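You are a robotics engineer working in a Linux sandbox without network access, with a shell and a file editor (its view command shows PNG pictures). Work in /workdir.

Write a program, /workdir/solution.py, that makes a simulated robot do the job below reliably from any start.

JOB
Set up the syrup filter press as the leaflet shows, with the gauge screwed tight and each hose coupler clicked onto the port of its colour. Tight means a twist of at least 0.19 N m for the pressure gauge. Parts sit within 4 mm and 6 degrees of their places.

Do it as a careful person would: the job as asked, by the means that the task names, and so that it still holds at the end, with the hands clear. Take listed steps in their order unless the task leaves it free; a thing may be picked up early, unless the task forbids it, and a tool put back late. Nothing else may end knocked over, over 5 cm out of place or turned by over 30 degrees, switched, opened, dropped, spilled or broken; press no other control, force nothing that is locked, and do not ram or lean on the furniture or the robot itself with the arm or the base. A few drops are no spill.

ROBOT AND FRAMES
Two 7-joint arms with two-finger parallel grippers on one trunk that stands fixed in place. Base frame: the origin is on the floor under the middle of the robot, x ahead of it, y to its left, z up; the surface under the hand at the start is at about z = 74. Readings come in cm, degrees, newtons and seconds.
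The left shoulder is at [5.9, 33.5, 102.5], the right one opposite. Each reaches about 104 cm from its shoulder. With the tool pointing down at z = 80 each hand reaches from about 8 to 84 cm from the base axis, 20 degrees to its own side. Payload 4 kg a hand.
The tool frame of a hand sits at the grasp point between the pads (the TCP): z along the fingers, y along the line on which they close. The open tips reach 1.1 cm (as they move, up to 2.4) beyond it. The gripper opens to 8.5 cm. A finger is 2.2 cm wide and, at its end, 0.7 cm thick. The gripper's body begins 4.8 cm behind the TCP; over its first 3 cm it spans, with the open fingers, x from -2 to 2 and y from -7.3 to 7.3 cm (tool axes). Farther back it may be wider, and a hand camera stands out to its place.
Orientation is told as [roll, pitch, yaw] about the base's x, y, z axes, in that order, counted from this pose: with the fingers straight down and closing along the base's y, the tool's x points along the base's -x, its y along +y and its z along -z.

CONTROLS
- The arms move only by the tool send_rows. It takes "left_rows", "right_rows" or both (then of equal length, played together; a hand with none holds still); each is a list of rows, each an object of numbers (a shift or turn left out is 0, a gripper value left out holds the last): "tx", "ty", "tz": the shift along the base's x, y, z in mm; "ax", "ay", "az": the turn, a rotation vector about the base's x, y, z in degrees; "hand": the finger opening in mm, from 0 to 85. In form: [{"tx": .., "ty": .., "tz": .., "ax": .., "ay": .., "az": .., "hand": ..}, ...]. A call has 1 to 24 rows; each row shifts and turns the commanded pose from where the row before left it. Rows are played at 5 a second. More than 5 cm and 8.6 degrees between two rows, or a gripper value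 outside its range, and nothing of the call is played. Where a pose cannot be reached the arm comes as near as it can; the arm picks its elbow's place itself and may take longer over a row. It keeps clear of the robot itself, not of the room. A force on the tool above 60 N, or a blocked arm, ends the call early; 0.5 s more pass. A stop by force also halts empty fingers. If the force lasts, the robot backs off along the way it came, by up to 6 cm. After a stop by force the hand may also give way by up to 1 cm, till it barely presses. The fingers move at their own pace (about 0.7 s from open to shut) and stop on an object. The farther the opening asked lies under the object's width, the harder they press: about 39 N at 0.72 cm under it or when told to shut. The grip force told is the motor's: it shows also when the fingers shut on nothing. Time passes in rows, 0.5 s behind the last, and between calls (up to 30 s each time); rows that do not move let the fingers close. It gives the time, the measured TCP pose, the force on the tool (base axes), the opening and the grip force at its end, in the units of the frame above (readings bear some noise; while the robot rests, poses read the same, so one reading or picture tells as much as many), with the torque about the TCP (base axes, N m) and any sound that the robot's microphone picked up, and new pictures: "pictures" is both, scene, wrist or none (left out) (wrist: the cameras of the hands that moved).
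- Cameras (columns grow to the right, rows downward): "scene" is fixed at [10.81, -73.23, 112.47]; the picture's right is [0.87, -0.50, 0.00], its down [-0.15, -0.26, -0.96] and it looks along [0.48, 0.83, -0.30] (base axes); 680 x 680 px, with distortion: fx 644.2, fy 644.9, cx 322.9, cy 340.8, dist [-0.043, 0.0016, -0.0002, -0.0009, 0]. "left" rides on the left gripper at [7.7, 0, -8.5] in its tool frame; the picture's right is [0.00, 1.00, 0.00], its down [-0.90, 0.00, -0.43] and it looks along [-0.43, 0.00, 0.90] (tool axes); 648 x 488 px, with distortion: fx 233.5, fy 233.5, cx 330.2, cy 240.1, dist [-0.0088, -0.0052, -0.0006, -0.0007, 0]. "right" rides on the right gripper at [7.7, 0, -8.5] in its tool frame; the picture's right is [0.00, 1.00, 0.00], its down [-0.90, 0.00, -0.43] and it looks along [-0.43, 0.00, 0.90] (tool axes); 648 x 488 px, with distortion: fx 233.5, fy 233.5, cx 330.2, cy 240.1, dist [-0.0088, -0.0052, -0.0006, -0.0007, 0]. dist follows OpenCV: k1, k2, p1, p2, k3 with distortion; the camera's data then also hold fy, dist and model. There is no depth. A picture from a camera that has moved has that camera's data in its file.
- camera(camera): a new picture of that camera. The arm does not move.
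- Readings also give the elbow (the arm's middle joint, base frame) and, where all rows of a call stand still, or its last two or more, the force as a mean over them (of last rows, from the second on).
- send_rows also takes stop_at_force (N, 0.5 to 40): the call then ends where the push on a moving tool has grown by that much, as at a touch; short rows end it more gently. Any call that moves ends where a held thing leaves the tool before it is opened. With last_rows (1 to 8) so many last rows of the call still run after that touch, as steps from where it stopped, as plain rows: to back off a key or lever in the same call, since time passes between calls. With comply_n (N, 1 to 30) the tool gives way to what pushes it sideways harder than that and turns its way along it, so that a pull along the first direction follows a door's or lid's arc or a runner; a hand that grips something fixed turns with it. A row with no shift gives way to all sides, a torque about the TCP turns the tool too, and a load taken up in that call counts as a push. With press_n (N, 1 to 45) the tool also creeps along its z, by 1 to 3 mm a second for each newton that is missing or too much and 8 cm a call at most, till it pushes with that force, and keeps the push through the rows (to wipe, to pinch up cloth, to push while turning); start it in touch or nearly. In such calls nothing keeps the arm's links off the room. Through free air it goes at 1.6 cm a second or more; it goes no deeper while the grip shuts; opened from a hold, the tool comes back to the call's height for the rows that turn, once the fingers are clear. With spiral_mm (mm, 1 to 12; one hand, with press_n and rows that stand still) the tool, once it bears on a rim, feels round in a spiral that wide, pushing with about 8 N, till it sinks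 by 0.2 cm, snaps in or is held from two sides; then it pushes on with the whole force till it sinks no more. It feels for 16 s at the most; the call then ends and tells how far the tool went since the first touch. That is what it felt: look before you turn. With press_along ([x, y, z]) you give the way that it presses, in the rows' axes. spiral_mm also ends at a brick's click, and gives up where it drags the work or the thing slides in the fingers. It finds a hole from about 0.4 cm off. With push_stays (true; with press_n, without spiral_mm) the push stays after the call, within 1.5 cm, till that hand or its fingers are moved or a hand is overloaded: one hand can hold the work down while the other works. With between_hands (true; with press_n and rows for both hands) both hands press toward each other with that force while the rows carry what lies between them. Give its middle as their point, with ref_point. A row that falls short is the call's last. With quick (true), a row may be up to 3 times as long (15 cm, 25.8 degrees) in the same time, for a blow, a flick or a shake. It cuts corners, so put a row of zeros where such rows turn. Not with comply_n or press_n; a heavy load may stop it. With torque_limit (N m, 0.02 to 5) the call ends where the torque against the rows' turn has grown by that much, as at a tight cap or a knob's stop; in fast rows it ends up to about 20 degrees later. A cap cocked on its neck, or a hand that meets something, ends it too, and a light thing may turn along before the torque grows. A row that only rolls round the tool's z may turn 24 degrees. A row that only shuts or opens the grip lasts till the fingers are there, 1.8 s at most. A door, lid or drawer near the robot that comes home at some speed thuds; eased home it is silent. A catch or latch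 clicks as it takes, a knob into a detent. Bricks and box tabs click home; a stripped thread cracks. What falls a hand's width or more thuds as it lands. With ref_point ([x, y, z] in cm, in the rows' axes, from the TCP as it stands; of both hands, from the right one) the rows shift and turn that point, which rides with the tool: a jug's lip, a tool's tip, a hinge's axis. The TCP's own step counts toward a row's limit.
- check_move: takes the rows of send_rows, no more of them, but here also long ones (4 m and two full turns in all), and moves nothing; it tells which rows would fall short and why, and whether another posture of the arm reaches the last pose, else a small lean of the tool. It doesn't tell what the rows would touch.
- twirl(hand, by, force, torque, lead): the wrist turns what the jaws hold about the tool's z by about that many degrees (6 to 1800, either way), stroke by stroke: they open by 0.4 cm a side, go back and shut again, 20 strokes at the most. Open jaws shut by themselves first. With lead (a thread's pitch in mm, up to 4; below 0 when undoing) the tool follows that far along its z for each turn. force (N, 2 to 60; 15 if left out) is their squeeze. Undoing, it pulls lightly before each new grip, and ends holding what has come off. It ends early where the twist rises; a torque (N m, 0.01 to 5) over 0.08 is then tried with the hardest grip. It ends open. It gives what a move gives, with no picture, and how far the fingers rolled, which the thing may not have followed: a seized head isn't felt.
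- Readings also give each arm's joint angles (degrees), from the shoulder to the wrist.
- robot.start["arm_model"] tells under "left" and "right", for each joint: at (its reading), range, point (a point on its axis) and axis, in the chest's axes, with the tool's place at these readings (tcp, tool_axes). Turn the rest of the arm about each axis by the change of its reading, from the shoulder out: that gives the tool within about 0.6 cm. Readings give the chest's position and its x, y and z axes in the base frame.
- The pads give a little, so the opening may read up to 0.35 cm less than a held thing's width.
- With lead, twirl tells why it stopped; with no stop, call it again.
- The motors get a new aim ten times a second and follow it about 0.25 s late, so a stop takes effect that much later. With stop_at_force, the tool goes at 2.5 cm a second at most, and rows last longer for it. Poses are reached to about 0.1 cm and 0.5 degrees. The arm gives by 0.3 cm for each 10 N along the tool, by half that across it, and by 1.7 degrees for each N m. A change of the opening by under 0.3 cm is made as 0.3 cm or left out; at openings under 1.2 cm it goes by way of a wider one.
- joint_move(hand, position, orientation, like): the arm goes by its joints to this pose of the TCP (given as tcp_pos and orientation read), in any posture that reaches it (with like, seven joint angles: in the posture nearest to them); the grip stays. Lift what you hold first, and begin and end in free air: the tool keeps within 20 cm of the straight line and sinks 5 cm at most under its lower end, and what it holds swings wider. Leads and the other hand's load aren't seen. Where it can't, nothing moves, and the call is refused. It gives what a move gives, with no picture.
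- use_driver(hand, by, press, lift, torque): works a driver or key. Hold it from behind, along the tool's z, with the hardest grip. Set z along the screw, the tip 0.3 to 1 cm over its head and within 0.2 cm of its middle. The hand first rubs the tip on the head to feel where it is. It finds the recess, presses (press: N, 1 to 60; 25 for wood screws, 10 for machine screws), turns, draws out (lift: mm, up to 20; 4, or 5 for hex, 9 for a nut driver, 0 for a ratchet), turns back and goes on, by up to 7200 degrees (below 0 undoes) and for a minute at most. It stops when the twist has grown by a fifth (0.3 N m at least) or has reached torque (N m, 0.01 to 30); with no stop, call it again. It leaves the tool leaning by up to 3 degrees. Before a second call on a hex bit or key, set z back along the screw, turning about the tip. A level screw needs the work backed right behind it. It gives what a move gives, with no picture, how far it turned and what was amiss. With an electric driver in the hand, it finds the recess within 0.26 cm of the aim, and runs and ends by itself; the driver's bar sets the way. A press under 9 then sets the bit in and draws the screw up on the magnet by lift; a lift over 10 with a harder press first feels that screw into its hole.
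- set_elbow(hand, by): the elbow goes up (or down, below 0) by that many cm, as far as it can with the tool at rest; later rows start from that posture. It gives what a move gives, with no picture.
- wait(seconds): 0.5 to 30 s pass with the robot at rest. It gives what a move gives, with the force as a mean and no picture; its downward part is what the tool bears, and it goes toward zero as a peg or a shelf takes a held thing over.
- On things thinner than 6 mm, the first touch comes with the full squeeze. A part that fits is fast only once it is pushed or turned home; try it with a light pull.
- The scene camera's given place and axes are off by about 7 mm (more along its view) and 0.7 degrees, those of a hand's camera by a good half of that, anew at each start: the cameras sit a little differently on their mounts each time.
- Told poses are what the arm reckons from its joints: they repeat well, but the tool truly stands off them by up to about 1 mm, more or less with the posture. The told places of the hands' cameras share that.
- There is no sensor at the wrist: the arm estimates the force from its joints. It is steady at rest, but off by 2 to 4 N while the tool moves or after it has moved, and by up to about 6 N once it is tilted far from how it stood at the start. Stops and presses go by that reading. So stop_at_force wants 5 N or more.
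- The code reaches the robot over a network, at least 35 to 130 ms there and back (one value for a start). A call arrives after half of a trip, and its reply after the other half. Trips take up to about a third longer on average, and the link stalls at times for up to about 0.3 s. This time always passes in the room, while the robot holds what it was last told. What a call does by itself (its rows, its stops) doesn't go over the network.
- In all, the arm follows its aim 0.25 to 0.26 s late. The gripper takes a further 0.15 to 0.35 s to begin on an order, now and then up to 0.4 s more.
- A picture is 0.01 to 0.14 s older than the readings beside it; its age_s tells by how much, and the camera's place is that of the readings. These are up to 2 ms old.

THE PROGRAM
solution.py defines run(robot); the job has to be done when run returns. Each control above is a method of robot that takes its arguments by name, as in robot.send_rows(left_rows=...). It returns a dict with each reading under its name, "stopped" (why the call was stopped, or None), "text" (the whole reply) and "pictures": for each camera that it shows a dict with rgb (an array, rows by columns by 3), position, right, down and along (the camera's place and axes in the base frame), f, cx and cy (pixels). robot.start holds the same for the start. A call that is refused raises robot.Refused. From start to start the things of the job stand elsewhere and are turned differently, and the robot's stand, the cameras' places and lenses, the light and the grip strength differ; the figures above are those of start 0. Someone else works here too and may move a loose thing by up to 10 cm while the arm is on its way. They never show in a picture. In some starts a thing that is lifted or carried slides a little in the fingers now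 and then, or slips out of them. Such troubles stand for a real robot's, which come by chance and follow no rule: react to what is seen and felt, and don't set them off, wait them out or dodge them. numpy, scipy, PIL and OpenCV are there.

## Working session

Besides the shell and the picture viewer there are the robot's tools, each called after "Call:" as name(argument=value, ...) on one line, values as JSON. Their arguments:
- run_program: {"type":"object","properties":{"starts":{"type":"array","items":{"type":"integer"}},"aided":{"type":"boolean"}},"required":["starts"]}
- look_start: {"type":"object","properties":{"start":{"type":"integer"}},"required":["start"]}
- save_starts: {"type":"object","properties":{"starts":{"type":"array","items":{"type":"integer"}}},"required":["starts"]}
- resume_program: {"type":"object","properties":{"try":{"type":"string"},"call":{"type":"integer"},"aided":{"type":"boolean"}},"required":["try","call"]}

Start 0 reads:
clock: 0.0
left_tcp_pos: [42.69, 16.9, 110.11]
left_orientation: [-0.1, -0.1, 0.4]
left_ft_force: [0.0, 0.0, 0.0]
left_wrist_torque: [0.0, 0.0, 0.0]
left_grip_width: 8.5
left_grip_force: 0.0
left_joint angles: [-9.0, 16.7, -44.6, 81.7, 11.6, 86.3, 144.5]
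left_elbow: [17.4, 35.49, 142.9]
right_tcp_pos: [40.8, -21.17, 111.23]
right_orientation: [0.0, -0.1, 0.0]
right_ft_force: [0.0, 0.0, 0.0]
right_wrist_torque: [0.0, 0.0, 0.0]
right_grip_width: 8.5
right_grip_force: 0.0
right_joint angles: [-15.4, 10.6, -41.7, 85.3, 7.1, 86.6, 153.8]
right_elbow: [12.9, -35.59, 143.9]
chest position: [0.01, 0.01, 102.5]
chest axes: [[1.0, -0.0004, 0.0], [0.0004, 1.0, 0.0], [0.0, 0.0, 1.0]]
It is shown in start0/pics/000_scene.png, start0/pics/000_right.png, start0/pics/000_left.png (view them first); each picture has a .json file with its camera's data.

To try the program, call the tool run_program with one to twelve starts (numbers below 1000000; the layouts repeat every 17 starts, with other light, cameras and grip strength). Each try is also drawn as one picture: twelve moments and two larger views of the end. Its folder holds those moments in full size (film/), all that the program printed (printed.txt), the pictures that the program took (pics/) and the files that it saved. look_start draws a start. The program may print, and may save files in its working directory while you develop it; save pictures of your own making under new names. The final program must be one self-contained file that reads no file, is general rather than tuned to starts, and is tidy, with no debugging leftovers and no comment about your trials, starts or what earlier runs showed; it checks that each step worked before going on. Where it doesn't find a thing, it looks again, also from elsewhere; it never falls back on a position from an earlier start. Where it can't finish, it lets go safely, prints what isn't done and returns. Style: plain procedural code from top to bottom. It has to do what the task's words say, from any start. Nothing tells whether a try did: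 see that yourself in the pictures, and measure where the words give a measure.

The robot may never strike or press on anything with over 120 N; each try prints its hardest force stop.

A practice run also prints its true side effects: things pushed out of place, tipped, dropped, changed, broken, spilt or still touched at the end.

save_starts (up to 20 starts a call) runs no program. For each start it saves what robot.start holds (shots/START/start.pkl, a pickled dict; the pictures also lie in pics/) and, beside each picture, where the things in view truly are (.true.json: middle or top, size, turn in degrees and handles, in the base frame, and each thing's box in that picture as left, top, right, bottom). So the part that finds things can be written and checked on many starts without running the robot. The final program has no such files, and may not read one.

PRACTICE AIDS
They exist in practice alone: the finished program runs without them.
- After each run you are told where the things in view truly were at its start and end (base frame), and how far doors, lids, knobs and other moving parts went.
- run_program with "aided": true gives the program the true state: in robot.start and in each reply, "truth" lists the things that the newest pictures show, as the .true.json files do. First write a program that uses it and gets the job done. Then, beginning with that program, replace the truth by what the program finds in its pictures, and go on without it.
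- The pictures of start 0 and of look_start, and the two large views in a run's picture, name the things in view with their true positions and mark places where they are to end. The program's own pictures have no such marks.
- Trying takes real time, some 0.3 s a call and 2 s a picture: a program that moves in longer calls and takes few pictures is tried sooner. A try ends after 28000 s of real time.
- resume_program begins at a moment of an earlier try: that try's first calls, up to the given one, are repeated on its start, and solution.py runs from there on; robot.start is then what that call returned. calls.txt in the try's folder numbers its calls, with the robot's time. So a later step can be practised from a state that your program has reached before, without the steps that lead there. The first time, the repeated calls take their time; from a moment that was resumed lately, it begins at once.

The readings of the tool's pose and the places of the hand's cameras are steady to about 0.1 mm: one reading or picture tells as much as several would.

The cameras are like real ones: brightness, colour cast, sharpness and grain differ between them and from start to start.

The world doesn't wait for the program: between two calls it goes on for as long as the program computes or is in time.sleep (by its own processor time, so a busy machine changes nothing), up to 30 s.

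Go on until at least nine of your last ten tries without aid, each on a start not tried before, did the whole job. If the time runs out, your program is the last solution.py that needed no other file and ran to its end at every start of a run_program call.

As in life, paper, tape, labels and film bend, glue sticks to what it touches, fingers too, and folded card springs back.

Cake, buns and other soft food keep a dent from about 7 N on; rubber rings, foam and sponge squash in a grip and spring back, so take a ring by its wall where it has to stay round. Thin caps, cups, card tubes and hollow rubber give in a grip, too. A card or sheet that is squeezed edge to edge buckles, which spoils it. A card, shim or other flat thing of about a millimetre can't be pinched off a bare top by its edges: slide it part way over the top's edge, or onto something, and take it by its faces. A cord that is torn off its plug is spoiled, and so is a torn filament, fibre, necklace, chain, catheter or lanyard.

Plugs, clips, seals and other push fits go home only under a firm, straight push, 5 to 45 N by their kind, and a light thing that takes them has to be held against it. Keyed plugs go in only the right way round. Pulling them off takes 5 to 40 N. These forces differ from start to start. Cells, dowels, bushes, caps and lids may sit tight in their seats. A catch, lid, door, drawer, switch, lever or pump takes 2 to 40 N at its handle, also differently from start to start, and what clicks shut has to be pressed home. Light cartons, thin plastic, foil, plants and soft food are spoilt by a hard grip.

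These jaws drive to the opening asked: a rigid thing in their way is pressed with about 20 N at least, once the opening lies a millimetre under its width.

```bash
cd /workdir; ls -laR . | head -50; cat start0/pics/*.json; nproc; free -g; python -V
```

```text
.:
total 16
drwxr-xr-x  4 agent agent 4096 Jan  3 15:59 .
drwxr-xr-x 22 root  root  4096 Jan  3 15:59 ..
drwxr-xr-x  2 agent agent 4096 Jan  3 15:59 pics
drwxr-xr-x  3 agent agent 4096 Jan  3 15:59 start0

./pics:
total 8
drwxr-xr-x 2 agent agent 4096 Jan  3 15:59 .
drwxr-xr-x 4 agent agent 4096 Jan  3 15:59 ..

./start0:
total 12
drwxr-xr-x 3 agent agent 4096 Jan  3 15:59 .
drwxr-xr-x 4 agent agent 4096 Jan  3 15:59 ..
drwxr-xr-x 2 agent agent 4096 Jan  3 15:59 pics

./start0/pics:
total 1532
drwxr-xr-x 2 agent agent   4096 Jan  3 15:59 .
drwxr-xr-x 3 agent agent   4096 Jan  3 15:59 ..
-rw-r--r-- 1 agent agent    275 Jan  1  1970 000_left.json
-rw-r--r-- 1 agent agent 408111 Jan  1  1970 000_left.png
-rw-r--r-- 1 agent agent    274 Jan  1  1970 000_right.json
-rw-r--r-- 1 agent agent 493216 Jan  1  1970 000_right.png
-rw-r--r-- 1 agent agent    275 Jan  1  1970 000_scene.json
-rw-r--r-- 1 agent agent 640185 Jan  1  1970 000_scene.png
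{"position": [34.98, 16.81, 118.47], "right": [-0.0067, 1.0, -0.0006], "down": [0.9022, 0.0063, 0.4313], "along": [0.4313, 0.0024, -0.9023], "f": 233.5, "cx": 330.2, "cy": 240.1, "fy": 233.5, "dist": [-0.0088, -0.0052, -0.0006, -0.0007, 0], "model": "radial", "age_s": 0.087}{"position": [33.14, -21.26, 119.83], "right": [-0.0006, 1.0, 0.0009], "down": [0.9021, 0.0001, 0.4314], "along": [0.4314, 0.001, -0.9021], "f": 233.5, "cx": 330.2, "cy": 240.1, "fy": 233.5, "dist": [-0.0088, -0.0052, -0.0006, -0.0007, 0], "model": "radial", "age_s": 0.088}{"position": [10.81, -73.23, 112.47], "right": [0.8657, -0.5005, 0.0], "down": [-0.1483, -0.2566, -0.9551], "along": [0.478, 0.8268, -0.2964], "f": 644.2, "cx": 322.9, "cy": 340.8, "fy": 644.9, "dist": [-0.043, 0.0016, -0.0002, -0.0009, 0], "model": "radial", "age_s": 0.095}2
               total        used        free      shared  buff/cache   available
Mem:               3           0           3           0           0           3
Swap:              0           0           0
Python 3.13.15
```

View /workdir/start0/pics/000_scene.png

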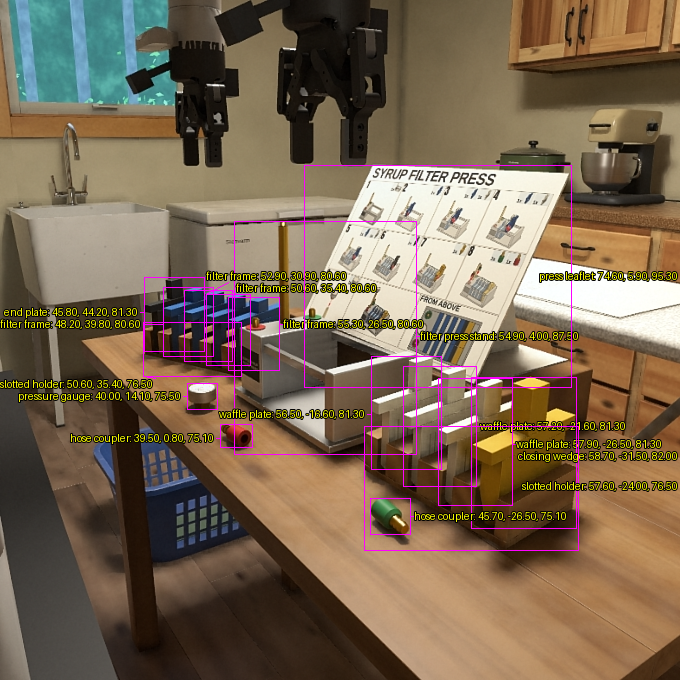

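View /workdir/start0/pics/000_right.png

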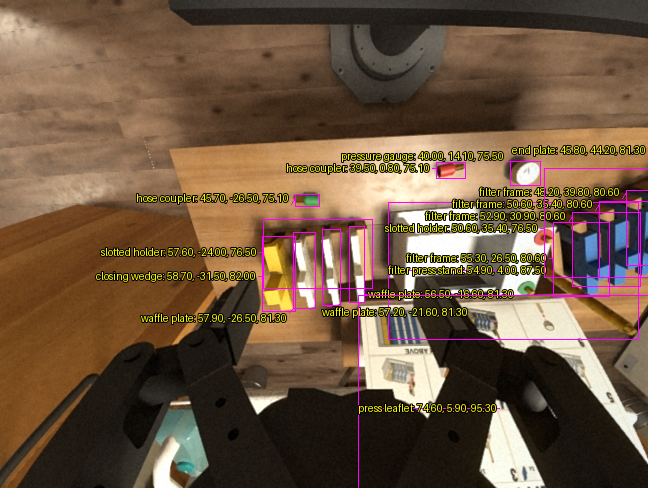

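View /workdir/start0/pics/000_left.png

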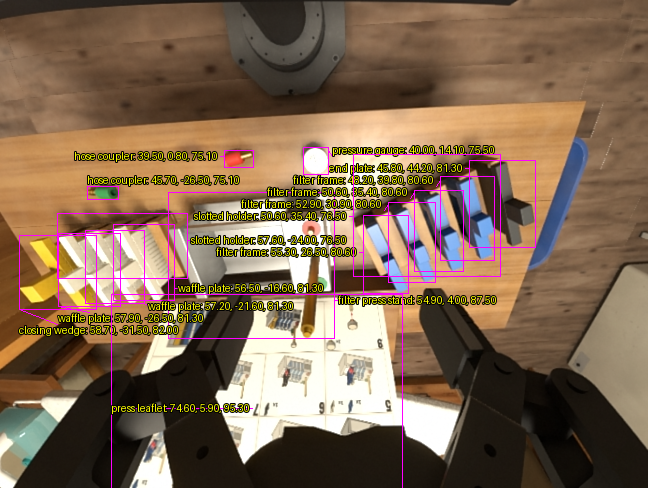

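Call:
save_starts(starts=[0,1,2,3,4,5,6,7,8,9,10,11,12,13,14,15,16])

```text
shots/0: start.pkl, pics/000_scene.true.json, pics/000_right.true.json, pics/000_left.true.json
shots/1: start.pkl, pics/000_scene.true.json, pics/000_right.true.json, pics/000_left.true.json
shots/2: start.pkl, pics/000_scene.true.json, pics/000_right.true.json, pics/000_left.true.json
shots/3: start.pkl, pics/000_scene.true.json, pics/000_right.true.json, pics/000_left.true.json
shots/4: start.pkl, pics/000_scene.true.json, pics/000_right.true.json, pics/000_left.true.json
shots/5: start.pkl, pics/000_scene.true.json, pics/000_right.true.json, pics/000_left.true.json
shots/6: start.pkl, pics/000_scene.true.json, pics/000_right.true.json, pics/000_left.true.json
shots/7: start.pkl, pics/000_scene.true.json, pics/000_right.true.json, pics/000_left.true.json
shots/8: start.pkl, pics/000_scene.true.json, pics/000_right.true.json, pics/000_left.true.json
shots/9: start.pkl, pics/000_scene.true.json, pics/000_right.true.json, pics/000_left.true.json
shots/10: start.pkl, pics/000_scene.true.json, pics/000_right.true.json, pics/000_left.true.json
shots/11: start.pkl, pics/000_scene.true.json, pics/000_right.true.json, pics/000_left.true.json
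shots/12: start.pkl, pics/000_scene.true.json, pics/000_right.true.json, pics/000_left.true.json
shots/13: start.pkl, pics/000_scene.true.json, pics/000_right.true.json, pics/000_left.true.json
shots/14: start.pkl, pics/000_scene.true.json, pics/000_right.true.json, pics/000_left.true.json
shots/15: start.pkl, pics/000_scene.true.json, pics/000_right.true.json, pics/000_left.true.json
shots/16: start.pkl, pics/000_scene.true.json, pics/000_right.true.json, pics/000_left.true.json
```

```bash
cd /workdir; ls shots/0 shots/0/pics; cat shots/0/pics/000_scene.true.json; echo; python -c "
import pickle
d=pickle.load(open('shots/0/start.pkl','rb'))
for k,v in d.items():
    if k=='pictures':
        for c,p in v.items(): print(c,{a:(b if a!='rgb' else b.shape) for a,b in p.items()})
    else: print(k,v)
"; pip list 2>/dev/null
```

```text
shots/0:
pics
start.pkl

shots/0/pics:
000_left.json
000_left.png
000_left.true.json
000_right.json
000_right.png
000_right.true.json
000_scene.json
000_scene.png
000_scene.true.json
{"time_s": 0.0, "things": [{"name": "filter press stand", "centre": [54.9, 4.0, 87.5], "size": [25.7, 16.0, 27.0], "yaw": -85.0, "tilt": 0, "foot_top_z": [74.0, 100.9], "box": [234, 221, 416, 454]}, {"name": "filter frame", "centre": [48.2, 39.8, 80.6], "size": [2.0, 14.4, 11.6], "yaw": -62.0, "tilt": 0, "foot_top_z": [74.8, 86.4], "box": [163, 287, 213, 356]}, {"name": "waffle plate", "centre": [56.5, -16.6, 81.3], "size": [1.2, 14.4, 13.0], "yaw": -82.0, "tilt": 0, "foot_top_z": [74.8, 87.8], "box": [371, 356, 441, 469]}, {"name": "filter frame", "centre": [50.6, 35.4, 80.6], "size": [2.0, 14.4, 11.6], "yaw": -62.0, "tilt": 0, "foot_top_z": [74.8, 86.4], "box": [184, 290, 232, 361]}, {"name": "waffle plate", "centre": [57.2, -21.6, 81.3], "size": [1.2, 14.4,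 13.0], "yaw": -82.0, "tilt": 0, "foot_top_z": [74.8, 87.8], "box": [403, 366, 476, 486]}, {"name": "filter frame", "centre": [52.9, 30.9, 80.6], "size": [2.0, 14.4, 11.6], "yaw": -62.0, "tilt": 0, "foot_top_z": [74.8, 86.4], "box": [206, 294, 250, 365]}, {"name": "waffle plate", "centre": [57.9, -26.5, 81.3], "size": [1.2, 14.4, 13.0], "yaw": -82.0, "tilt": 0, "foot_top_z": [74.8, 87.8], "box": [438, 378, 512, 505]}, {"name": "filter frame", "centre": [55.3, 26.5, 80.6], "size": [2.0, 14.4, 11.6], "yaw": -62.0, "tilt": 0, "foot_top_z": [74.8, 86.4], "box": [228, 297, 279, 370]}, {"name": "end plate", "centre": [45.8, 44.2, 81.3], "size": [1.6, 14.4, 13.0], "yaw": -62.0, "tilt": 0, "foot_top_z": [74.8, 87.8], "box": [144, 277, 204, 351]}, {"name": "closing wedge", "centre": [58.7, -31.5, 82.0], "size": [2.4, 14.4, 14.4], "yaw": -82.0, "tilt": 0, "foot_top_z": [74.8, 89.2], "box": [471, 377, 576, 528]}, {"name": "pressure gauge", "centre": [40.0, 14.1, 75.5], "size": [4.2, 4.2, 3.1], "yaw": -29.0, "tilt": 0, "foot_top_z": [74.0, 77.1], "box": [187, 383, 217, 409]}, {"name": "hose coupler", "centre": [39.5, 0.8, 75.1], "size": [2.3, 2.3, 4.6], "yaw": 104.0, "tilt": 90, "foot_top_z": [74.0, 76.3], "box": [220, 424, 252, 447]}, {"name": "hose coupler", "centre": [45.7, -26.5, 75.1], "size": [2.3, 2.3, 4.6], "yaw": -92.0, "tilt": 90, "foot_top_z": [74.0, 76.3], "box": [370, 498, 410, 534]}, {"name": "press leaflet", "centre": [74.6, 5.9, 95.3], "size": [42.0, 19.3, 26.5], "yaw": -87.0, "tilt": 0, "foot_top_z": [82.0, 108.5], "box": [304, 165, 571, 387]}, {"name": "slotted holder", "centre": [57.6, -24.0, 76.5], "size": [20.8, 12.0, 5.0], "yaw": -82.0, "tilt": 0, "foot_top_z": [74.0, 79.0], "box": [364, 426, 578, 550]}, {"name": "slotted holder", "centre": [50.6, 35.4, 76.5],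 "size": [25.8, 12.0, 5.0], "yaw": -62.0, "tilt": 0, "foot_top_z": [74.0, 79.0], "box": [143, 322, 241, 376]}]}
stopped None
text clock: 0.0
left_tcp_pos: [42.69, 16.9, 110.11]
left_orientation: [-0.1, -0.1, 0.4]
left_ft_force: [0.0, 0.0, 0.0]
left_wrist_torque: [0.0, 0.0, 0.0]
left_grip_width: 8.5
left_grip_force: 0.0
left_joint angles: [-9.0, 16.7, -44.6, 81.7, 11.6, 86.3, 144.5]
left_elbow: [17.4, 35.49, 142.9]
right_tcp_pos: [40.8, -21.17, 111.23]
right_orientation: [0.0, -0.1, 0.0]
right_ft_force: [0.0, 0.0, 0.0]
right_wrist_torque: [0.0, 0.0, 0.0]
right_grip_width: 8.5
right_grip_force: 0.0
right_joint angles: [-15.4, 10.6, -41.7, 85.3, 7.1, 86.6, 153.8]
right_elbow: [12.9, -35.59, 143.9]
chest position: [0.01, 0.01, 102.5]
chest axes: [[1.0, -0.0004, 0.0], [0.0004, 1.0, 0.0], [0.0, 0.0, 1.0]]
clock 0.0
left_tcp_pos [42.69, 16.9, 110.11]
left_orientation [-0.1, -0.1, 0.4]
left_ft_force [0.0, 0.0, 0.0]
left_wrist_torque [0.0, 0.0, 0.0]
left_grip_width 8.5
left_grip_force 0.0
left_joint angles [-9.0, 16.7, -44.6, 81.7, 11.6, 86.3, 144.5]
left_elbow [17.4, 35.49, 142.9]
right_tcp_pos [40.8, -21.17, 111.23]
right_orientation [0.0, -0.1, 0.0]
right_ft_force [0.0, 0.0, 0.0]
right_wrist_torque [0.0, 0.0, 0.0]
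right_grip_width 8.5
right_grip_force 0.0
right_joint angles [-15.4, 10.6, -41.7, 85.3, 7.1, 86.6, 153.8]
right_elbow [12.9, -35.59, 143.9]
chest position [0.01, 0.01, 102.5]
chest axes [[1.0, -0.0004, 0.0], [0.0004, 1.0, 0.0], [0.0, 0.0, 1.0]]
scene {'position': array([ 10.81, -73.23, 112.47]), 'right': array([ 0.8657, -0.5005,  0.    ]), 'down': array([-0.1483, -0.2566, -0.9551]), 'along': array([ 0.478 ,  0.8268, -0.2964]), 'f': 644.2, 'cx': 322.9, 'cy': 340.8, 'fy': 644.9, 'dist': array([-0.043 ,  0.0016, -0.0002, -0.0009,  0.    ]), 'model': 'radial', 'age_s': 0.095, 'rgb': (680, 680, 3)}
right {'position': array([ 33.14, -21.26, 119.83]), 'right': array([-6.e-04,  1.e+00,  9.e-04]), 'down': array([9.021e-01, 1.000e-04, 4.314e-01]), 'along': array([ 0.4314,  0.001 , -0.9021]), 'f': 233.5, 'cx': 330.2, 'cy': 240.1, 'fy': 233.5, 'dist': array([-0.0088, -0.0052, -0.0006, -0.0007,  0.    ]), 'model': 'radial', 'age_s': 0.088, 'rgb': (488, 648, 3)}
left {'position': array([ 34.98,  16.81, 118.47]), 'right': array([-6.7e-03,  1.0e+00, -6.0e-04]), 'down': array([0.9022, 0.0063, 0.4313]), 'along': array([ 0.4313,  0.0024, -0.9023]), 'f': 233.5, 'cx': 330.2, 'cy': 240.1, 'fy': 233.5, 'dist': array([-0.0088, -0.0052, -0.0006, -0.0007,  0.    ]), 'model': 'radial', 'age_s': 0.087, 'rgb': (488, 648, 3)}
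arm_model {'left': {'at': [-9.05, 16.66, -44.64, 81.69, 11.63, 86.28, 144.5], 'range': [[-175.0, 175.0], [-126.0, 126.0], [-175.0, 175.0], [2.0, 145.0], [-175.0, 175.0], [-117.0, 117.0], [-175.0, 175.0]], 'point': [[6.0, 33.0, -12.84], [5.92, 33.53, 0.0], [11.77, 35.11, 20.16], [17.38, 35.54, 40.44], [34.04, 23.06, 39.25], [42.67, 16.96, 38.57], [42.68, 16.93, 21.83]], 'axis': [[0.0, 0.0, -1.0], [-0.1572, 0.9876, 0.0], [0.2831, 0.0451, 0.958], [0.553, 0.8085, -0.2014], [0.8163, -0.5741, -0.0634], [0.5753, 0.818, -0.0003], [0.001, -0.001, -1.0]], 'slides': [False, False, False, False, False, False, False], 'tcp': [42.7, 16.92, 7.62], 'tool_axes': [[-1.0, -0.0066, -0.001], [-0.0066, 1.0, -0.001], [0.001, -0.001, -1.0]]}, 'right': {'at': [-15.42, 10.63, -41.68, 85.34, 7.06, 86.63, 153.83], 'range': [[-175.0, 175.0], [-126.0, 126.0], [-175.0, 175.0], [2.0, 145.0], [-175.0, 175.0], [-117.0, 117.0], [-175.0, 175.0]], 'point': [[6.0, -33.0, -12.84], [5.86, -33.52, 0.0], [9.43, -35.16, 20.68], [12.9, -35.63, 41.43], [31.3, -25.88, 40.31], [40.78, -21.2, 39.7], [40.79, -21.17, 22.95]], 'axis': [[0.0, 0.0, 1.0], [0.2658, 0.964, 0.0], [-0.1779, 0.0491, -0.9828], [-0.4314, 0.8938, 0.1227], [-0.896, -0.4404, 0.0576], [-0.4411, 0.8974, 0.0], [-0.0011, -0.0006, 1.0]], 'slides': [False, False, False, False, False, False, False], 'tcp': [40.81, -21.16, 8.75], 'tool_axes': [[-1.0, -0.0002, -0.0011], [-0.0002, 1.0, 0.0006], [0.0011, 0.0006, -1.0]]}}
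```

View /workdir/shots/0/pics/000_scene.png

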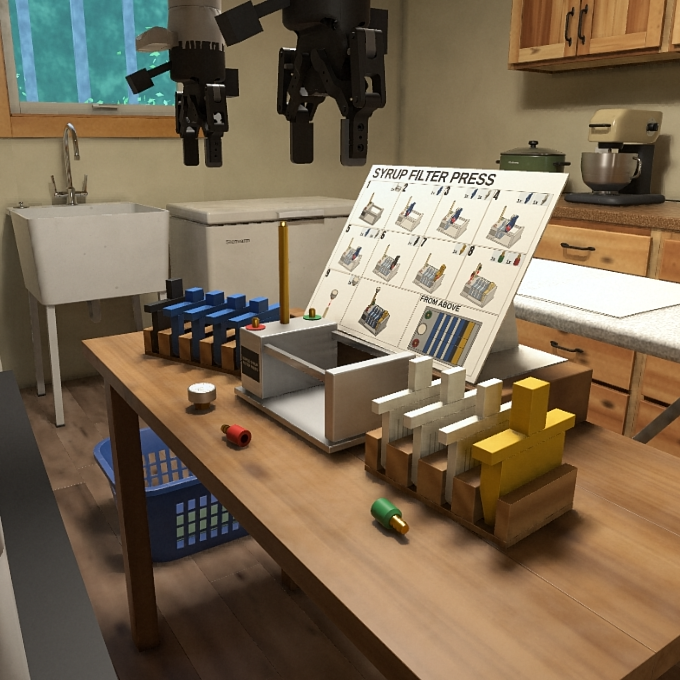

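```bash
cd /workdir; mkdir -p tmp; cat > sheet.py <<'E'
import sys, cv2, numpy as np
def sheet(files,out,cols,scale=1.0,crop=None):
    ims=[]
    for f in files:
        im=cv2.imread(f) if isinstance(f,str) else f
        if crop: im=im[crop[1]:crop[3],crop[0]:crop[2]]
        im=cv2.resize(im,None,fx=scale,fy=scale,interpolation=cv2.INTER_CUBIC if scale>1 else cv2.INTER_AREA)
        ims.append(im)
    h=max(i.shape[0] for i in ims); w=max(i.shape[1] for i in ims)
    rows=(len(ims)+cols-1)//cols
    S=np.zeros((rows*h,cols*w,3),np.uint8)
    for k,i in enumerate(ims): S[(k//cols)*h:(k//cols)*h+i.shape[0],(k%cols)*w:(k%cols)*w+i.shape[1]]=i
    cv2.imwrite(out,S)
E
python -c "
from sheet import *
sheet([f'shots/{i}/pics/000_scene.png' for i in range(1,10)],'tmp/a.png',3,0.8)
sheet([f'shots/{i}/pics/000_scene.png' for i in range(10,17)],'tmp/b.png',3,0.8)
"
python - <<'E'
import json
for s in range(17):
    T={}
    for c in ['scene','left','right']:
        for t in json.load(open(f'shots/{s}/pics/000_{c}.true.json'))['things']:
            T[(t['name'],tuple(t['centre']))]=t
    print('start',s)
    for k in sorted(T):
        t=T[k]
        if t['name'] in('filter frame','waffle plate'): print('  ',t['name'][:6],t['centre'][:2],t['yaw'],end=';')
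        else: print('\n  ',t['name'],t['centre'],t['size'],t['yaw'],t['tilt'],end='')
    print()
E
```

```text
start 0

   closing wedge [58.7, -31.5, 82.0] [2.4, 14.4, 14.4] -82.0 0
   end plate [45.8, 44.2, 81.3] [1.6, 14.4, 13.0] -62.0 0   filter [48.2, 39.8] -62.0;   filter [50.6, 35.4] -62.0;   filter [52.9, 30.9] -62.0;   filter [55.3, 26.5] -62.0;
   filter press stand [54.9, 4.0, 87.5] [25.7, 16.0, 27.0] -85.0 0
   hose coupler [39.5, 0.8, 75.1] [2.3, 2.3, 4.6] 104.0 90
   hose coupler [45.7, -26.5, 75.1] [2.3, 2.3, 4.6] -92.0 90
   press leaflet [74.6, 5.9, 95.3] [42.0, 19.3, 26.5] -87.0 0
   pressure gauge [40.0, 14.1, 75.5] [4.2, 4.2, 3.1] -29.0 0
   slotted holder [50.6, 35.4, 76.5] [25.8, 12.0, 5.0] -62.0 0
   slotted holder [57.6, -24.0, 76.5] [20.8, 12.0, 5.0] -82.0 0   waffle [56.5, -16.6] -82.0;   waffle [57.2, -21.6] -82.0;   waffle [57.9, -26.5] -82.0;
start 1

   closing wedge [55.3, -33.3, 82.0] [2.4, 14.4, 14.4] -86.0 0
   end plate [59.7, 46.8, 81.3] [1.6, 14.4, 13.0] -115.0 0   filter [51.1, 28.8] -115.0;   filter [53.3, 33.3] -115.0;   filter [55.4, 37.8] -115.0;   filter [57.5, 42.3] -115.0;
   filter press stand [48.1, 4.2, 87.5] [25.7, 16.0, 27.0] -80.0 0
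   hose coupler [38.0, -21.6, 75.1] [2.3, 2.3, 4.6] 16.0 90
   hose coupler [41.4, -17.0, 75.1] [2.3, 2.3, 4.6] -180.0 90
   press leaflet [73.1, 4.5, 95.3] [42.0, 19.3, 26.5] -88.0 0
   pressure gauge [39.2, 36.7, 75.5] [4.2, 4.2, 3.1] -151.0 0
   slotted holder [54.8, -25.8, 76.5] [20.8, 12.0, 5.0] -86.0 0
   slotted holder [55.4, 37.8, 76.5] [25.8, 12.0, 5.0] -115.0 0   waffle [54.3, -18.3] -86.0;   waffle [54.6, -23.3] -86.0;   waffle [54.9, -28.3] -86.0;
start 2

   closing wedge [43.4, -34.4, 82.0] [2.4, 14.4, 14.4] -119.0 0
   end plate [50.0, 44.6, 81.3] [1.6, 14.4, 13.0] -103.0 0   filter [45.5, 25.1] -103.0;   filter [46.6, 30.0] -103.0;   filter [47.8, 34.9] -103.0;   filter [48.9, 39.7] -103.0;
   filter press stand [51.3, 1.8, 87.5] [25.7, 16.0, 27.0] -90.0 0
   hose coupler [34.1, -22.0, 75.1] [2.3, 2.3, 4.6] -26.0 90
   hose coupler [40.5, -45.2, 75.1] [2.3, 2.3, 4.6] -74.0 90
   press leaflet [72.0, -4.3, 95.3] [42.0, 19.3, 26.5] -97.0 0
   pressure gauge [38.4, 14.4, 75.5] [4.2, 4.2, 3.1] -153.0 0
   slotted holder [47.0, -27.8, 76.5] [20.8, 12.0, 5.0] -119.0 0
   slotted holder [47.8, 34.9, 76.5] [25.8, 12.0, 5.0] -103.0 0   waffle [45.8, -30.0] -119.0;   waffle [48.2, -25.7] -119.0;   waffle [50.6, -21.3] -119.0;
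start 3

   closing wedge [47.1, -38.8, 82.0] [2.4, 14.4, 14.4] -120.0 0
   end plate [66.5, 42.4, 81.3] [1.6, 14.4, 13.0] -120.0 0   filter [56.6, 25.0] -120.0;   filter [59.1, 29.4] -120.0;   filter [61.6, 33.7] -120.0;   filter [64.1, 38.1] -120.0;
   filter press stand [48.2, 3.0, 87.5] [25.7, 16.0, 27.0] -94.0 0
   hose coupler [37.0, -27.0, 75.1] [2.3, 2.3, 4.6] 64.0 90
   hose coupler [43.9, -15.5, 75.1] [2.3, 2.3, 4.6] 47.0 90
   press leaflet [74.0, -0.9, 95.3] [42.0, 19.3, 26.5] -97.0 0
   pressure gauge [35.8, -13.6, 75.5] [4.2, 4.2, 3.1] -35.0 0
   slotted holder [50.9, -32.3, 76.5] [20.8, 12.0, 5.0] -120.0 0
   slotted holder [61.6, 33.7, 76.5] [25.8, 12.0, 5.0] -120.0 0   waffle [49.7, -34.5] -120.0;   waffle [52.2, -30.2] -120.0;   waffle [54.7, -25.9] -120.0;
start 4

   closing wedge [71.4, -35.6, 82.0] [2.4, 14.4, 14.4] -95.0 0
   end plate [76.7, 47.8, 81.3] [1.6, 14.4, 13.0] -95.0 0   filter [75.2, 27.9] -95.0;   filter [75.6, 32.9] -95.0;   filter [76.0, 37.9] -95.0;   filter [76.3, 42.9] -95.0;
   filter press stand [67.6, 4.9, 87.5] [25.7, 16.0, 27.0] 112.0 0
   hose coupler [56.4, -36.9, 75.1] [2.3, 2.3, 4.6] -94.0 90
   hose coupler [57.8, -21.8, 75.1] [2.3, 2.3, 4.6] 133.0 90
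   pressure gauge [63.2, 36.7, 75.5] [4.2, 4.2, 3.1] -105.0 0
   slotted holder [72.1, -28.2, 76.5] [20.8, 12.0, 5.0] -95.0 0   waffle [71.8, -30.7] -95.0;   waffle [72.3, -25.7] -95.0;   waffle [72.7, -20.7] -95.0;
start 5

   closing wedge [42.3, -48.1, 82.0] [2.4, 14.4, 14.4] -119.0 0
   end plate [55.1, 33.9, 81.3] [1.6, 14.4, 13.0] -114.0 0   filter [47.0, 15.6] -114.0;   filter [49.0, 20.2] -114.0;   filter [51.0, 24.8] -114.0;   filter [53.1, 29.4] -114.0;
   filter press stand [44.5, -6.6, 87.5] [25.7, 16.0, 27.0] -93.0 0
   hose coupler [28.6, -19.8, 75.1] [2.3, 2.3, 4.6] 180.0 90
   hose coupler [51.6, -23.0, 75.1] [2.3, 2.3, 4.6] 175.0 90
   press leaflet [65.1, -8.7, 95.3] [42.0, 19.3, 26.5] -93.0 0
   pressure gauge [31.6, -4.0, 75.5] [4.2, 4.2, 3.1] 140.0 0
   slotted holder [45.9, -41.5, 76.5] [20.8, 12.0, 5.0] -119.0 0
   slotted holder [51.0, 24.8, 76.5] [25.8, 12.0, 5.0] -114.0 0   waffle [44.7, -43.7] -119.0;   waffle [47.1, -39.3] -119.0;   waffle [49.6, -35.0] -119.0;
start 6

   closing wedge [56.3, -38.5, 82.0] [2.4, 14.4, 14.4] -69.0 0
   end plate [53.3, 44.7, 81.3] [1.6, 14.4, 13.0] -120.0 0   filter [43.1, 27.5] -120.0;   filter [45.7, 31.8] -120.0;   filter [48.2, 36.1] -120.0;   filter [50.7, 40.4] -120.0;
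   filter press stand [46.8, 4.5, 87.5] [25.7, 16.0, 27.0] -88.0 0
   hose coupler [39.8, -20.6, 75.1] [2.3, 2.3, 4.6] 102.0 90
   hose coupler [56.0, -15.5, 75.1] [2.3, 2.3, 4.6] 97.0 90
   press leaflet [69.2, 2.0, 95.3] [42.0, 19.3, 26.5] -93.0 0
   pressure gauge [37.5, -13.5, 75.5] [4.2, 4.2, 3.1] 112.0 0
   slotted holder [48.2, 36.1, 76.5] [25.8, 12.0, 5.0] -120.0 0
   slotted holder [53.6, -31.5, 76.5] [20.8, 12.0, 5.0] -69.0 0   waffle [51.0, -24.5] -69.0;   waffle [52.8, -29.2] -69.0;   waffle [54.5, -33.8] -69.0;
start 7

   closing wedge [63.8, -35.7, 82.0] [2.4, 14.4, 14.4] -94.0 0
   end plate [66.0, 45.5, 81.3] [1.6, 14.4, 13.0] -86.0 0   filter [66.4, 40.5] -86.0;   filter [66.8, 35.5] -86.0;   filter [67.1, 30.5] -86.0;   filter [67.5, 25.5] -86.0;
   filter press stand [69.5, 6.5, 87.5] [25.7, 16.0, 27.0] -90.0 0
   hose coupler [56.2, -2.0, 75.1] [2.3, 2.3, 4.6] -48.0 90
   hose coupler [57.6, -10.6, 75.1] [2.3, 2.3, 4.6] 24.0 90
   pressure gauge [54.8, 9.9, 75.5] [4.2, 4.2, 3.1] -178.0 0
   slotted holder [64.3, -28.2, 76.5] [20.8, 12.0, 5.0] -94.0 0
   slotted holder [66.8, 35.5, 76.5] [25.8, 12.0, 5.0] -86.0 0   waffle [64.1, -30.7] -94.0;   waffle [64.5, -25.7] -94.0;   waffle [64.8, -20.7] -94.0;
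start 8

   closing wedge [50.9, -29.6, 82.0] [2.4, 14.4, 14.4] -69.0 0
   end plate [47.1, 52.0, 81.3] [1.6, 14.4, 13.0] -91.0 0   filter [46.7, 32.0] -91.0;   filter [46.8, 37.0] -91.0;   filter [46.9, 42.0] -91.0;   filter [47.0, 47.0] -91.0;
   filter press stand [44.0, 12.9, 87.5] [25.7, 16.0, 27.0] 90.0 0
   hose coupler [30.2, 1.2, 75.1] [2.3, 2.3, 4.6] 55.0 90
   hose coupler [32.0, -13.6, 75.1] [2.3, 2.3, 4.6] 18.0 90
   press leaflet [66.3, 11.5, 95.3] [42.0, 19.3, 26.5] -90.0 0
   pressure gauge [32.5, 41.5, 75.5] [4.2, 4.2, 3.1] 99.0 0
   slotted holder [46.9, 42.0, 76.5] [25.8, 12.0, 5.0] -91.0 0
   slotted holder [48.3, -22.6, 76.5] [20.8, 12.0, 5.0] -69.0 0   waffle [45.6, -15.6] -69.0;   waffle [47.4, -20.2] -69.0;   waffle [49.2, -24.9] -69.0;
start 9

   closing wedge [49.9, -26.2, 82.0] [2.4, 14.4, 14.4] -73.0 0
   end plate [50.4, 55.0, 81.3] [1.6, 14.4, 13.0] -118.0 0   filter [41.1, 37.3] -118.0;   filter [43.4, 41.7] -118.0;   filter [45.7, 46.1] -118.0;   filter [48.1, 50.5] -118.0;
   filter press stand [40.1, 9.2, 87.5] [25.7, 16.0, 27.0] 107.0 0
   hose coupler [28.8, -20.1, 75.1] [2.3, 2.3, 4.6] -46.0 90
   hose coupler [33.5, -31.6, 75.1] [2.3, 2.3, 4.6] -11.0 90
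   press leaflet [65.2, 8.8, 95.3] [42.0, 19.3, 26.5] -91.0 0
   pressure gauge [29.9, 49.1, 75.5] [4.2, 4.2, 3.1] -25.0 0
   slotted holder [47.8, -19.1, 76.5] [20.8, 12.0, 5.0] -73.0 0   waffle [45.6, -11.9] -73.0;   waffle [47.1, -16.7] -73.0;   waffle [48.5, -21.4] -73.0;
start 10

   closing wedge [48.0, -35.4, 82.0] [2.4, 14.4, 14.4] -83.0 0
   end plate [49.4, 41.2, 81.3] [1.6, 14.4, 13.0] -119.0 0   filter [39.8, 23.7] -119.0;   filter [42.2, 28.1] -119.0;   filter [44.6, 32.5] -119.0;   filter [47.0, 36.9] -119.0;
   filter press stand [41.8, 2.6, 87.5] [25.7, 16.0, 27.0] 76.0 0
   hose coupler [26.2, -21.7, 75.1] [2.3, 2.3, 4.6] 146.0 90
   hose coupler [32.1, -42.0, 75.1] [2.3, 2.3, 4.6] 175.0 90
   press leaflet [67.2, 3.6, 95.3] [42.0, 19.3, 26.5] -94.0 0
   pressure gauge [57.1, 51.2, 75.5] [4.2, 4.2, 3.1] -26.0 0
   slotted holder [47.0, -28.0, 76.5] [20.8, 12.0, 5.0] -83.0 0   waffle [46.1, -20.5] -83.0;   waffle [46.7, -25.5] -83.0;   waffle [47.3, -30.5] -83.0;
start 11

   closing wedge [41.0, -37.2, 82.0] [2.4, 14.4, 14.4] -91.0 0
   end plate [46.2, 44.4, 81.3] [1.6, 14.4, 13.0] -100.0 0   filter [42.8, 24.7] -100.0;   filter [43.6, 29.6] -100.0;   filter [44.5, 34.6] -100.0;   filter [45.4, 39.5] -100.0;
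   filter press stand [40.7, 5.5, 87.5] [25.7, 16.0, 27.0] -97.0 0
   hose coupler [26.2, -22.3, 75.1] [2.3, 2.3, 4.6] 39.0 90
   hose coupler [48.5, -15.4, 75.1] [2.3, 2.3, 4.6] 111.0 90
   press leaflet [61.6, 2.6, 95.3] [42.0, 19.3, 26.5] -91.0 0
   pressure gauge [25.9, 11.0, 75.5] [4.2, 4.2, 3.1] 57.0 0
   slotted holder [41.1, -29.7, 76.5] [20.8, 12.0, 5.0] -91.0 0
   slotted holder [44.5, 34.6, 76.5] [25.8, 12.0, 5.0] -100.0 0   waffle [41.1, -32.2] -91.0;   waffle [41.2, -27.2] -91.0;   waffle [41.2, -22.2] -91.0;
start 12

   closing wedge [72.3, -37.3, 82.0] [2.4, 14.4, 14.4] -66.0 0
   end plate [67.3, 44.8, 81.3] [1.6, 14.4, 13.0] -67.0 0   filter [69.2, 40.2] -67.0;   filter [71.2, 35.6] -67.0;   filter [73.2, 31.0] -67.0;   filter [75.1, 26.4] -67.0;
   filter press stand [67.9, 0.5, 87.5] [25.7, 16.0, 27.0] -87.0 0
   hose coupler [55.0, -2.5, 75.1] [2.3, 2.3, 4.6] -44.0 90
   hose coupler [80.8, -17.3, 75.1] [2.3, 2.3, 4.6] 86.0 90
   pressure gauge [55.9, 19.4, 75.5] [4.2, 4.2, 3.1] 122.0 0
   slotted holder [69.3, -30.4, 76.5] [20.8, 12.0, 5.0] -66.0 0   waffle [66.3, -23.5] -66.0;   waffle [68.3, -28.1] -66.0;   waffle [70.3, -32.7] -66.0;
start 13

   closing wedge [43.4, -28.1, 82.0] [2.4, 14.4, 14.4] -90.0 0
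   end plate [57.1, 45.9, 81.3] [1.6, 14.4, 13.0] -119.0 0   filter [47.5, 28.4] -119.0;   filter [49.9, 32.8] -119.0;   filter [52.3, 37.2] -119.0;   filter [54.7, 41.5] -119.0;
   filter press stand [48.4, 7.5, 87.5] [25.7, 16.0, 27.0] 90.0 0
   hose coupler [31.7, -28.4, 75.1] [2.3, 2.3, 4.6] -124.0 90
   hose coupler [50.3, -39.6, 75.1] [2.3, 2.3, 4.6] 148.0 90
   press leaflet [73.6, 6.5, 95.3] [42.0, 19.3, 26.5] -92.0 0
   pressure gauge [35.3, 14.9, 75.5] [4.2, 4.2, 3.1] 74.0 0
   slotted holder [43.4, -20.6, 76.5] [20.8, 12.0, 5.0] -90.0 0
   slotted holder [52.3, 37.2, 76.5] [25.8, 12.0, 5.0] -119.0 0   waffle [43.4, -23.1] -90.0;   waffle [43.4, -18.1] -90.0;   waffle [43.4, -13.1] -90.0;
start 14

   closing wedge [48.4, -34.0, 82.0] [2.4, 14.4, 14.4] -93.0 0
   end plate [40.7, 46.0, 81.3] [1.6, 14.4, 13.0] -61.0 0   filter [43.1, 41.7] -61.0;   filter [45.5, 37.3] -61.0;   filter [47.9, 32.9] -61.0;   filter [50.3, 28.5] -61.0;
   filter press stand [51.0, 7.4, 87.5] [25.7, 16.0, 27.0] -93.0 0
   hose coupler [38.3, -1.8, 75.1] [2.3, 2.3, 4.6] 74.0 90
   hose coupler [50.9, -10.6, 75.1] [2.3, 2.3, 4.6] -24.0 90
   press leaflet [73.4, 1.8, 95.3] [42.0, 19.3, 26.5] -89.0 0
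   pressure gauge [37.6, 11.6, 75.5] [4.2, 4.2, 3.1] 47.0 0
   slotted holder [45.5, 37.3, 76.5] [25.8, 12.0, 5.0] -61.0 0
   slotted holder [48.7, -26.6, 76.5] [20.8, 12.0, 5.0] -93.0 0   waffle [48.6, -29.1] -93.0;   waffle [48.8, -24.1] -93.0;   waffle [49.0, -19.1] -93.0;
start 15

   closing wedge [51.6, -40.1, 82.0] [2.4, 14.4, 14.4] -72.0 0
   end plate [50.7, 40.6, 81.3] [1.6, 14.4, 13.0] -96.0 0   filter [48.6, 20.7] -96.0;   filter [49.1, 25.7] -96.0;   filter [49.6, 30.6] -96.0;   filter [50.2, 35.6] -96.0;
   filter press stand [47.3, -3.9, 87.5] [25.7, 16.0, 27.0] 85.0 0
   hose coupler [30.7, 2.2, 75.1] [2.3, 2.3, 4.6] 176.0 90
   hose coupler [46.6, -52.7, 75.1] [2.3, 2.3, 4.6] 163.0 90
   press leaflet [67.8, -4.7, 95.3] [42.0, 19.3, 26.5] -90.0 0
   pressure gauge [31.3, 23.1, 75.5] [4.2, 4.2, 3.1] 21.0 0
   slotted holder [49.2, -33.0, 76.5] [20.8, 12.0, 5.0] -72.0 0
   slotted holder [49.6, 30.6, 76.5] [25.8, 12.0, 5.0] -96.0 0   waffle [46.8, -25.9] -72.0;   waffle [48.4, -30.6] -72.0;   waffle [50.0, -35.3] -72.0;
start 16

   closing wedge [43.2, 6.3, 82.0] [2.4, 14.4, 14.4] -112.0 0
   end plate [57.7, 90.6, 81.3] [1.6, 14.4, 13.0] -106.0 0   filter [52.2, 71.4] -106.0;   filter [53.6, 76.2] -106.0;   filter [54.9, 81.0] -106.0;   filter [56.3, 85.8] -106.0;
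   filter press stand [49.0, 45.7, 87.5] [25.7, 16.0, 27.0] -87.0 0
   hose coupler [39.7, 28.6, 75.1] [2.3, 2.3, 4.6] 9.0 90
   hose coupler [57.7, 26.8, 75.1] [2.3, 2.3, 4.6] -113.0 90
   press leaflet [70.3, 46.2, 95.3] [42.0, 19.3, 26.5] -92.0 0
   pressure gauge [35.4, 40.2, 75.5] [4.2, 4.2, 3.1] 42.0 0
   slotted holder [46.0, 13.3, 76.5] [20.8, 12.0, 5.0] -112.0 0
   slotted holder [54.9, 81.0, 76.5] [25.8, 12.0, 5.0] -106.0 0   waffle [45.1, 11.0] -112.0;   waffle [46.9, 15.6] -112.0;   waffle [48.8, 20.3] -112.0;
```

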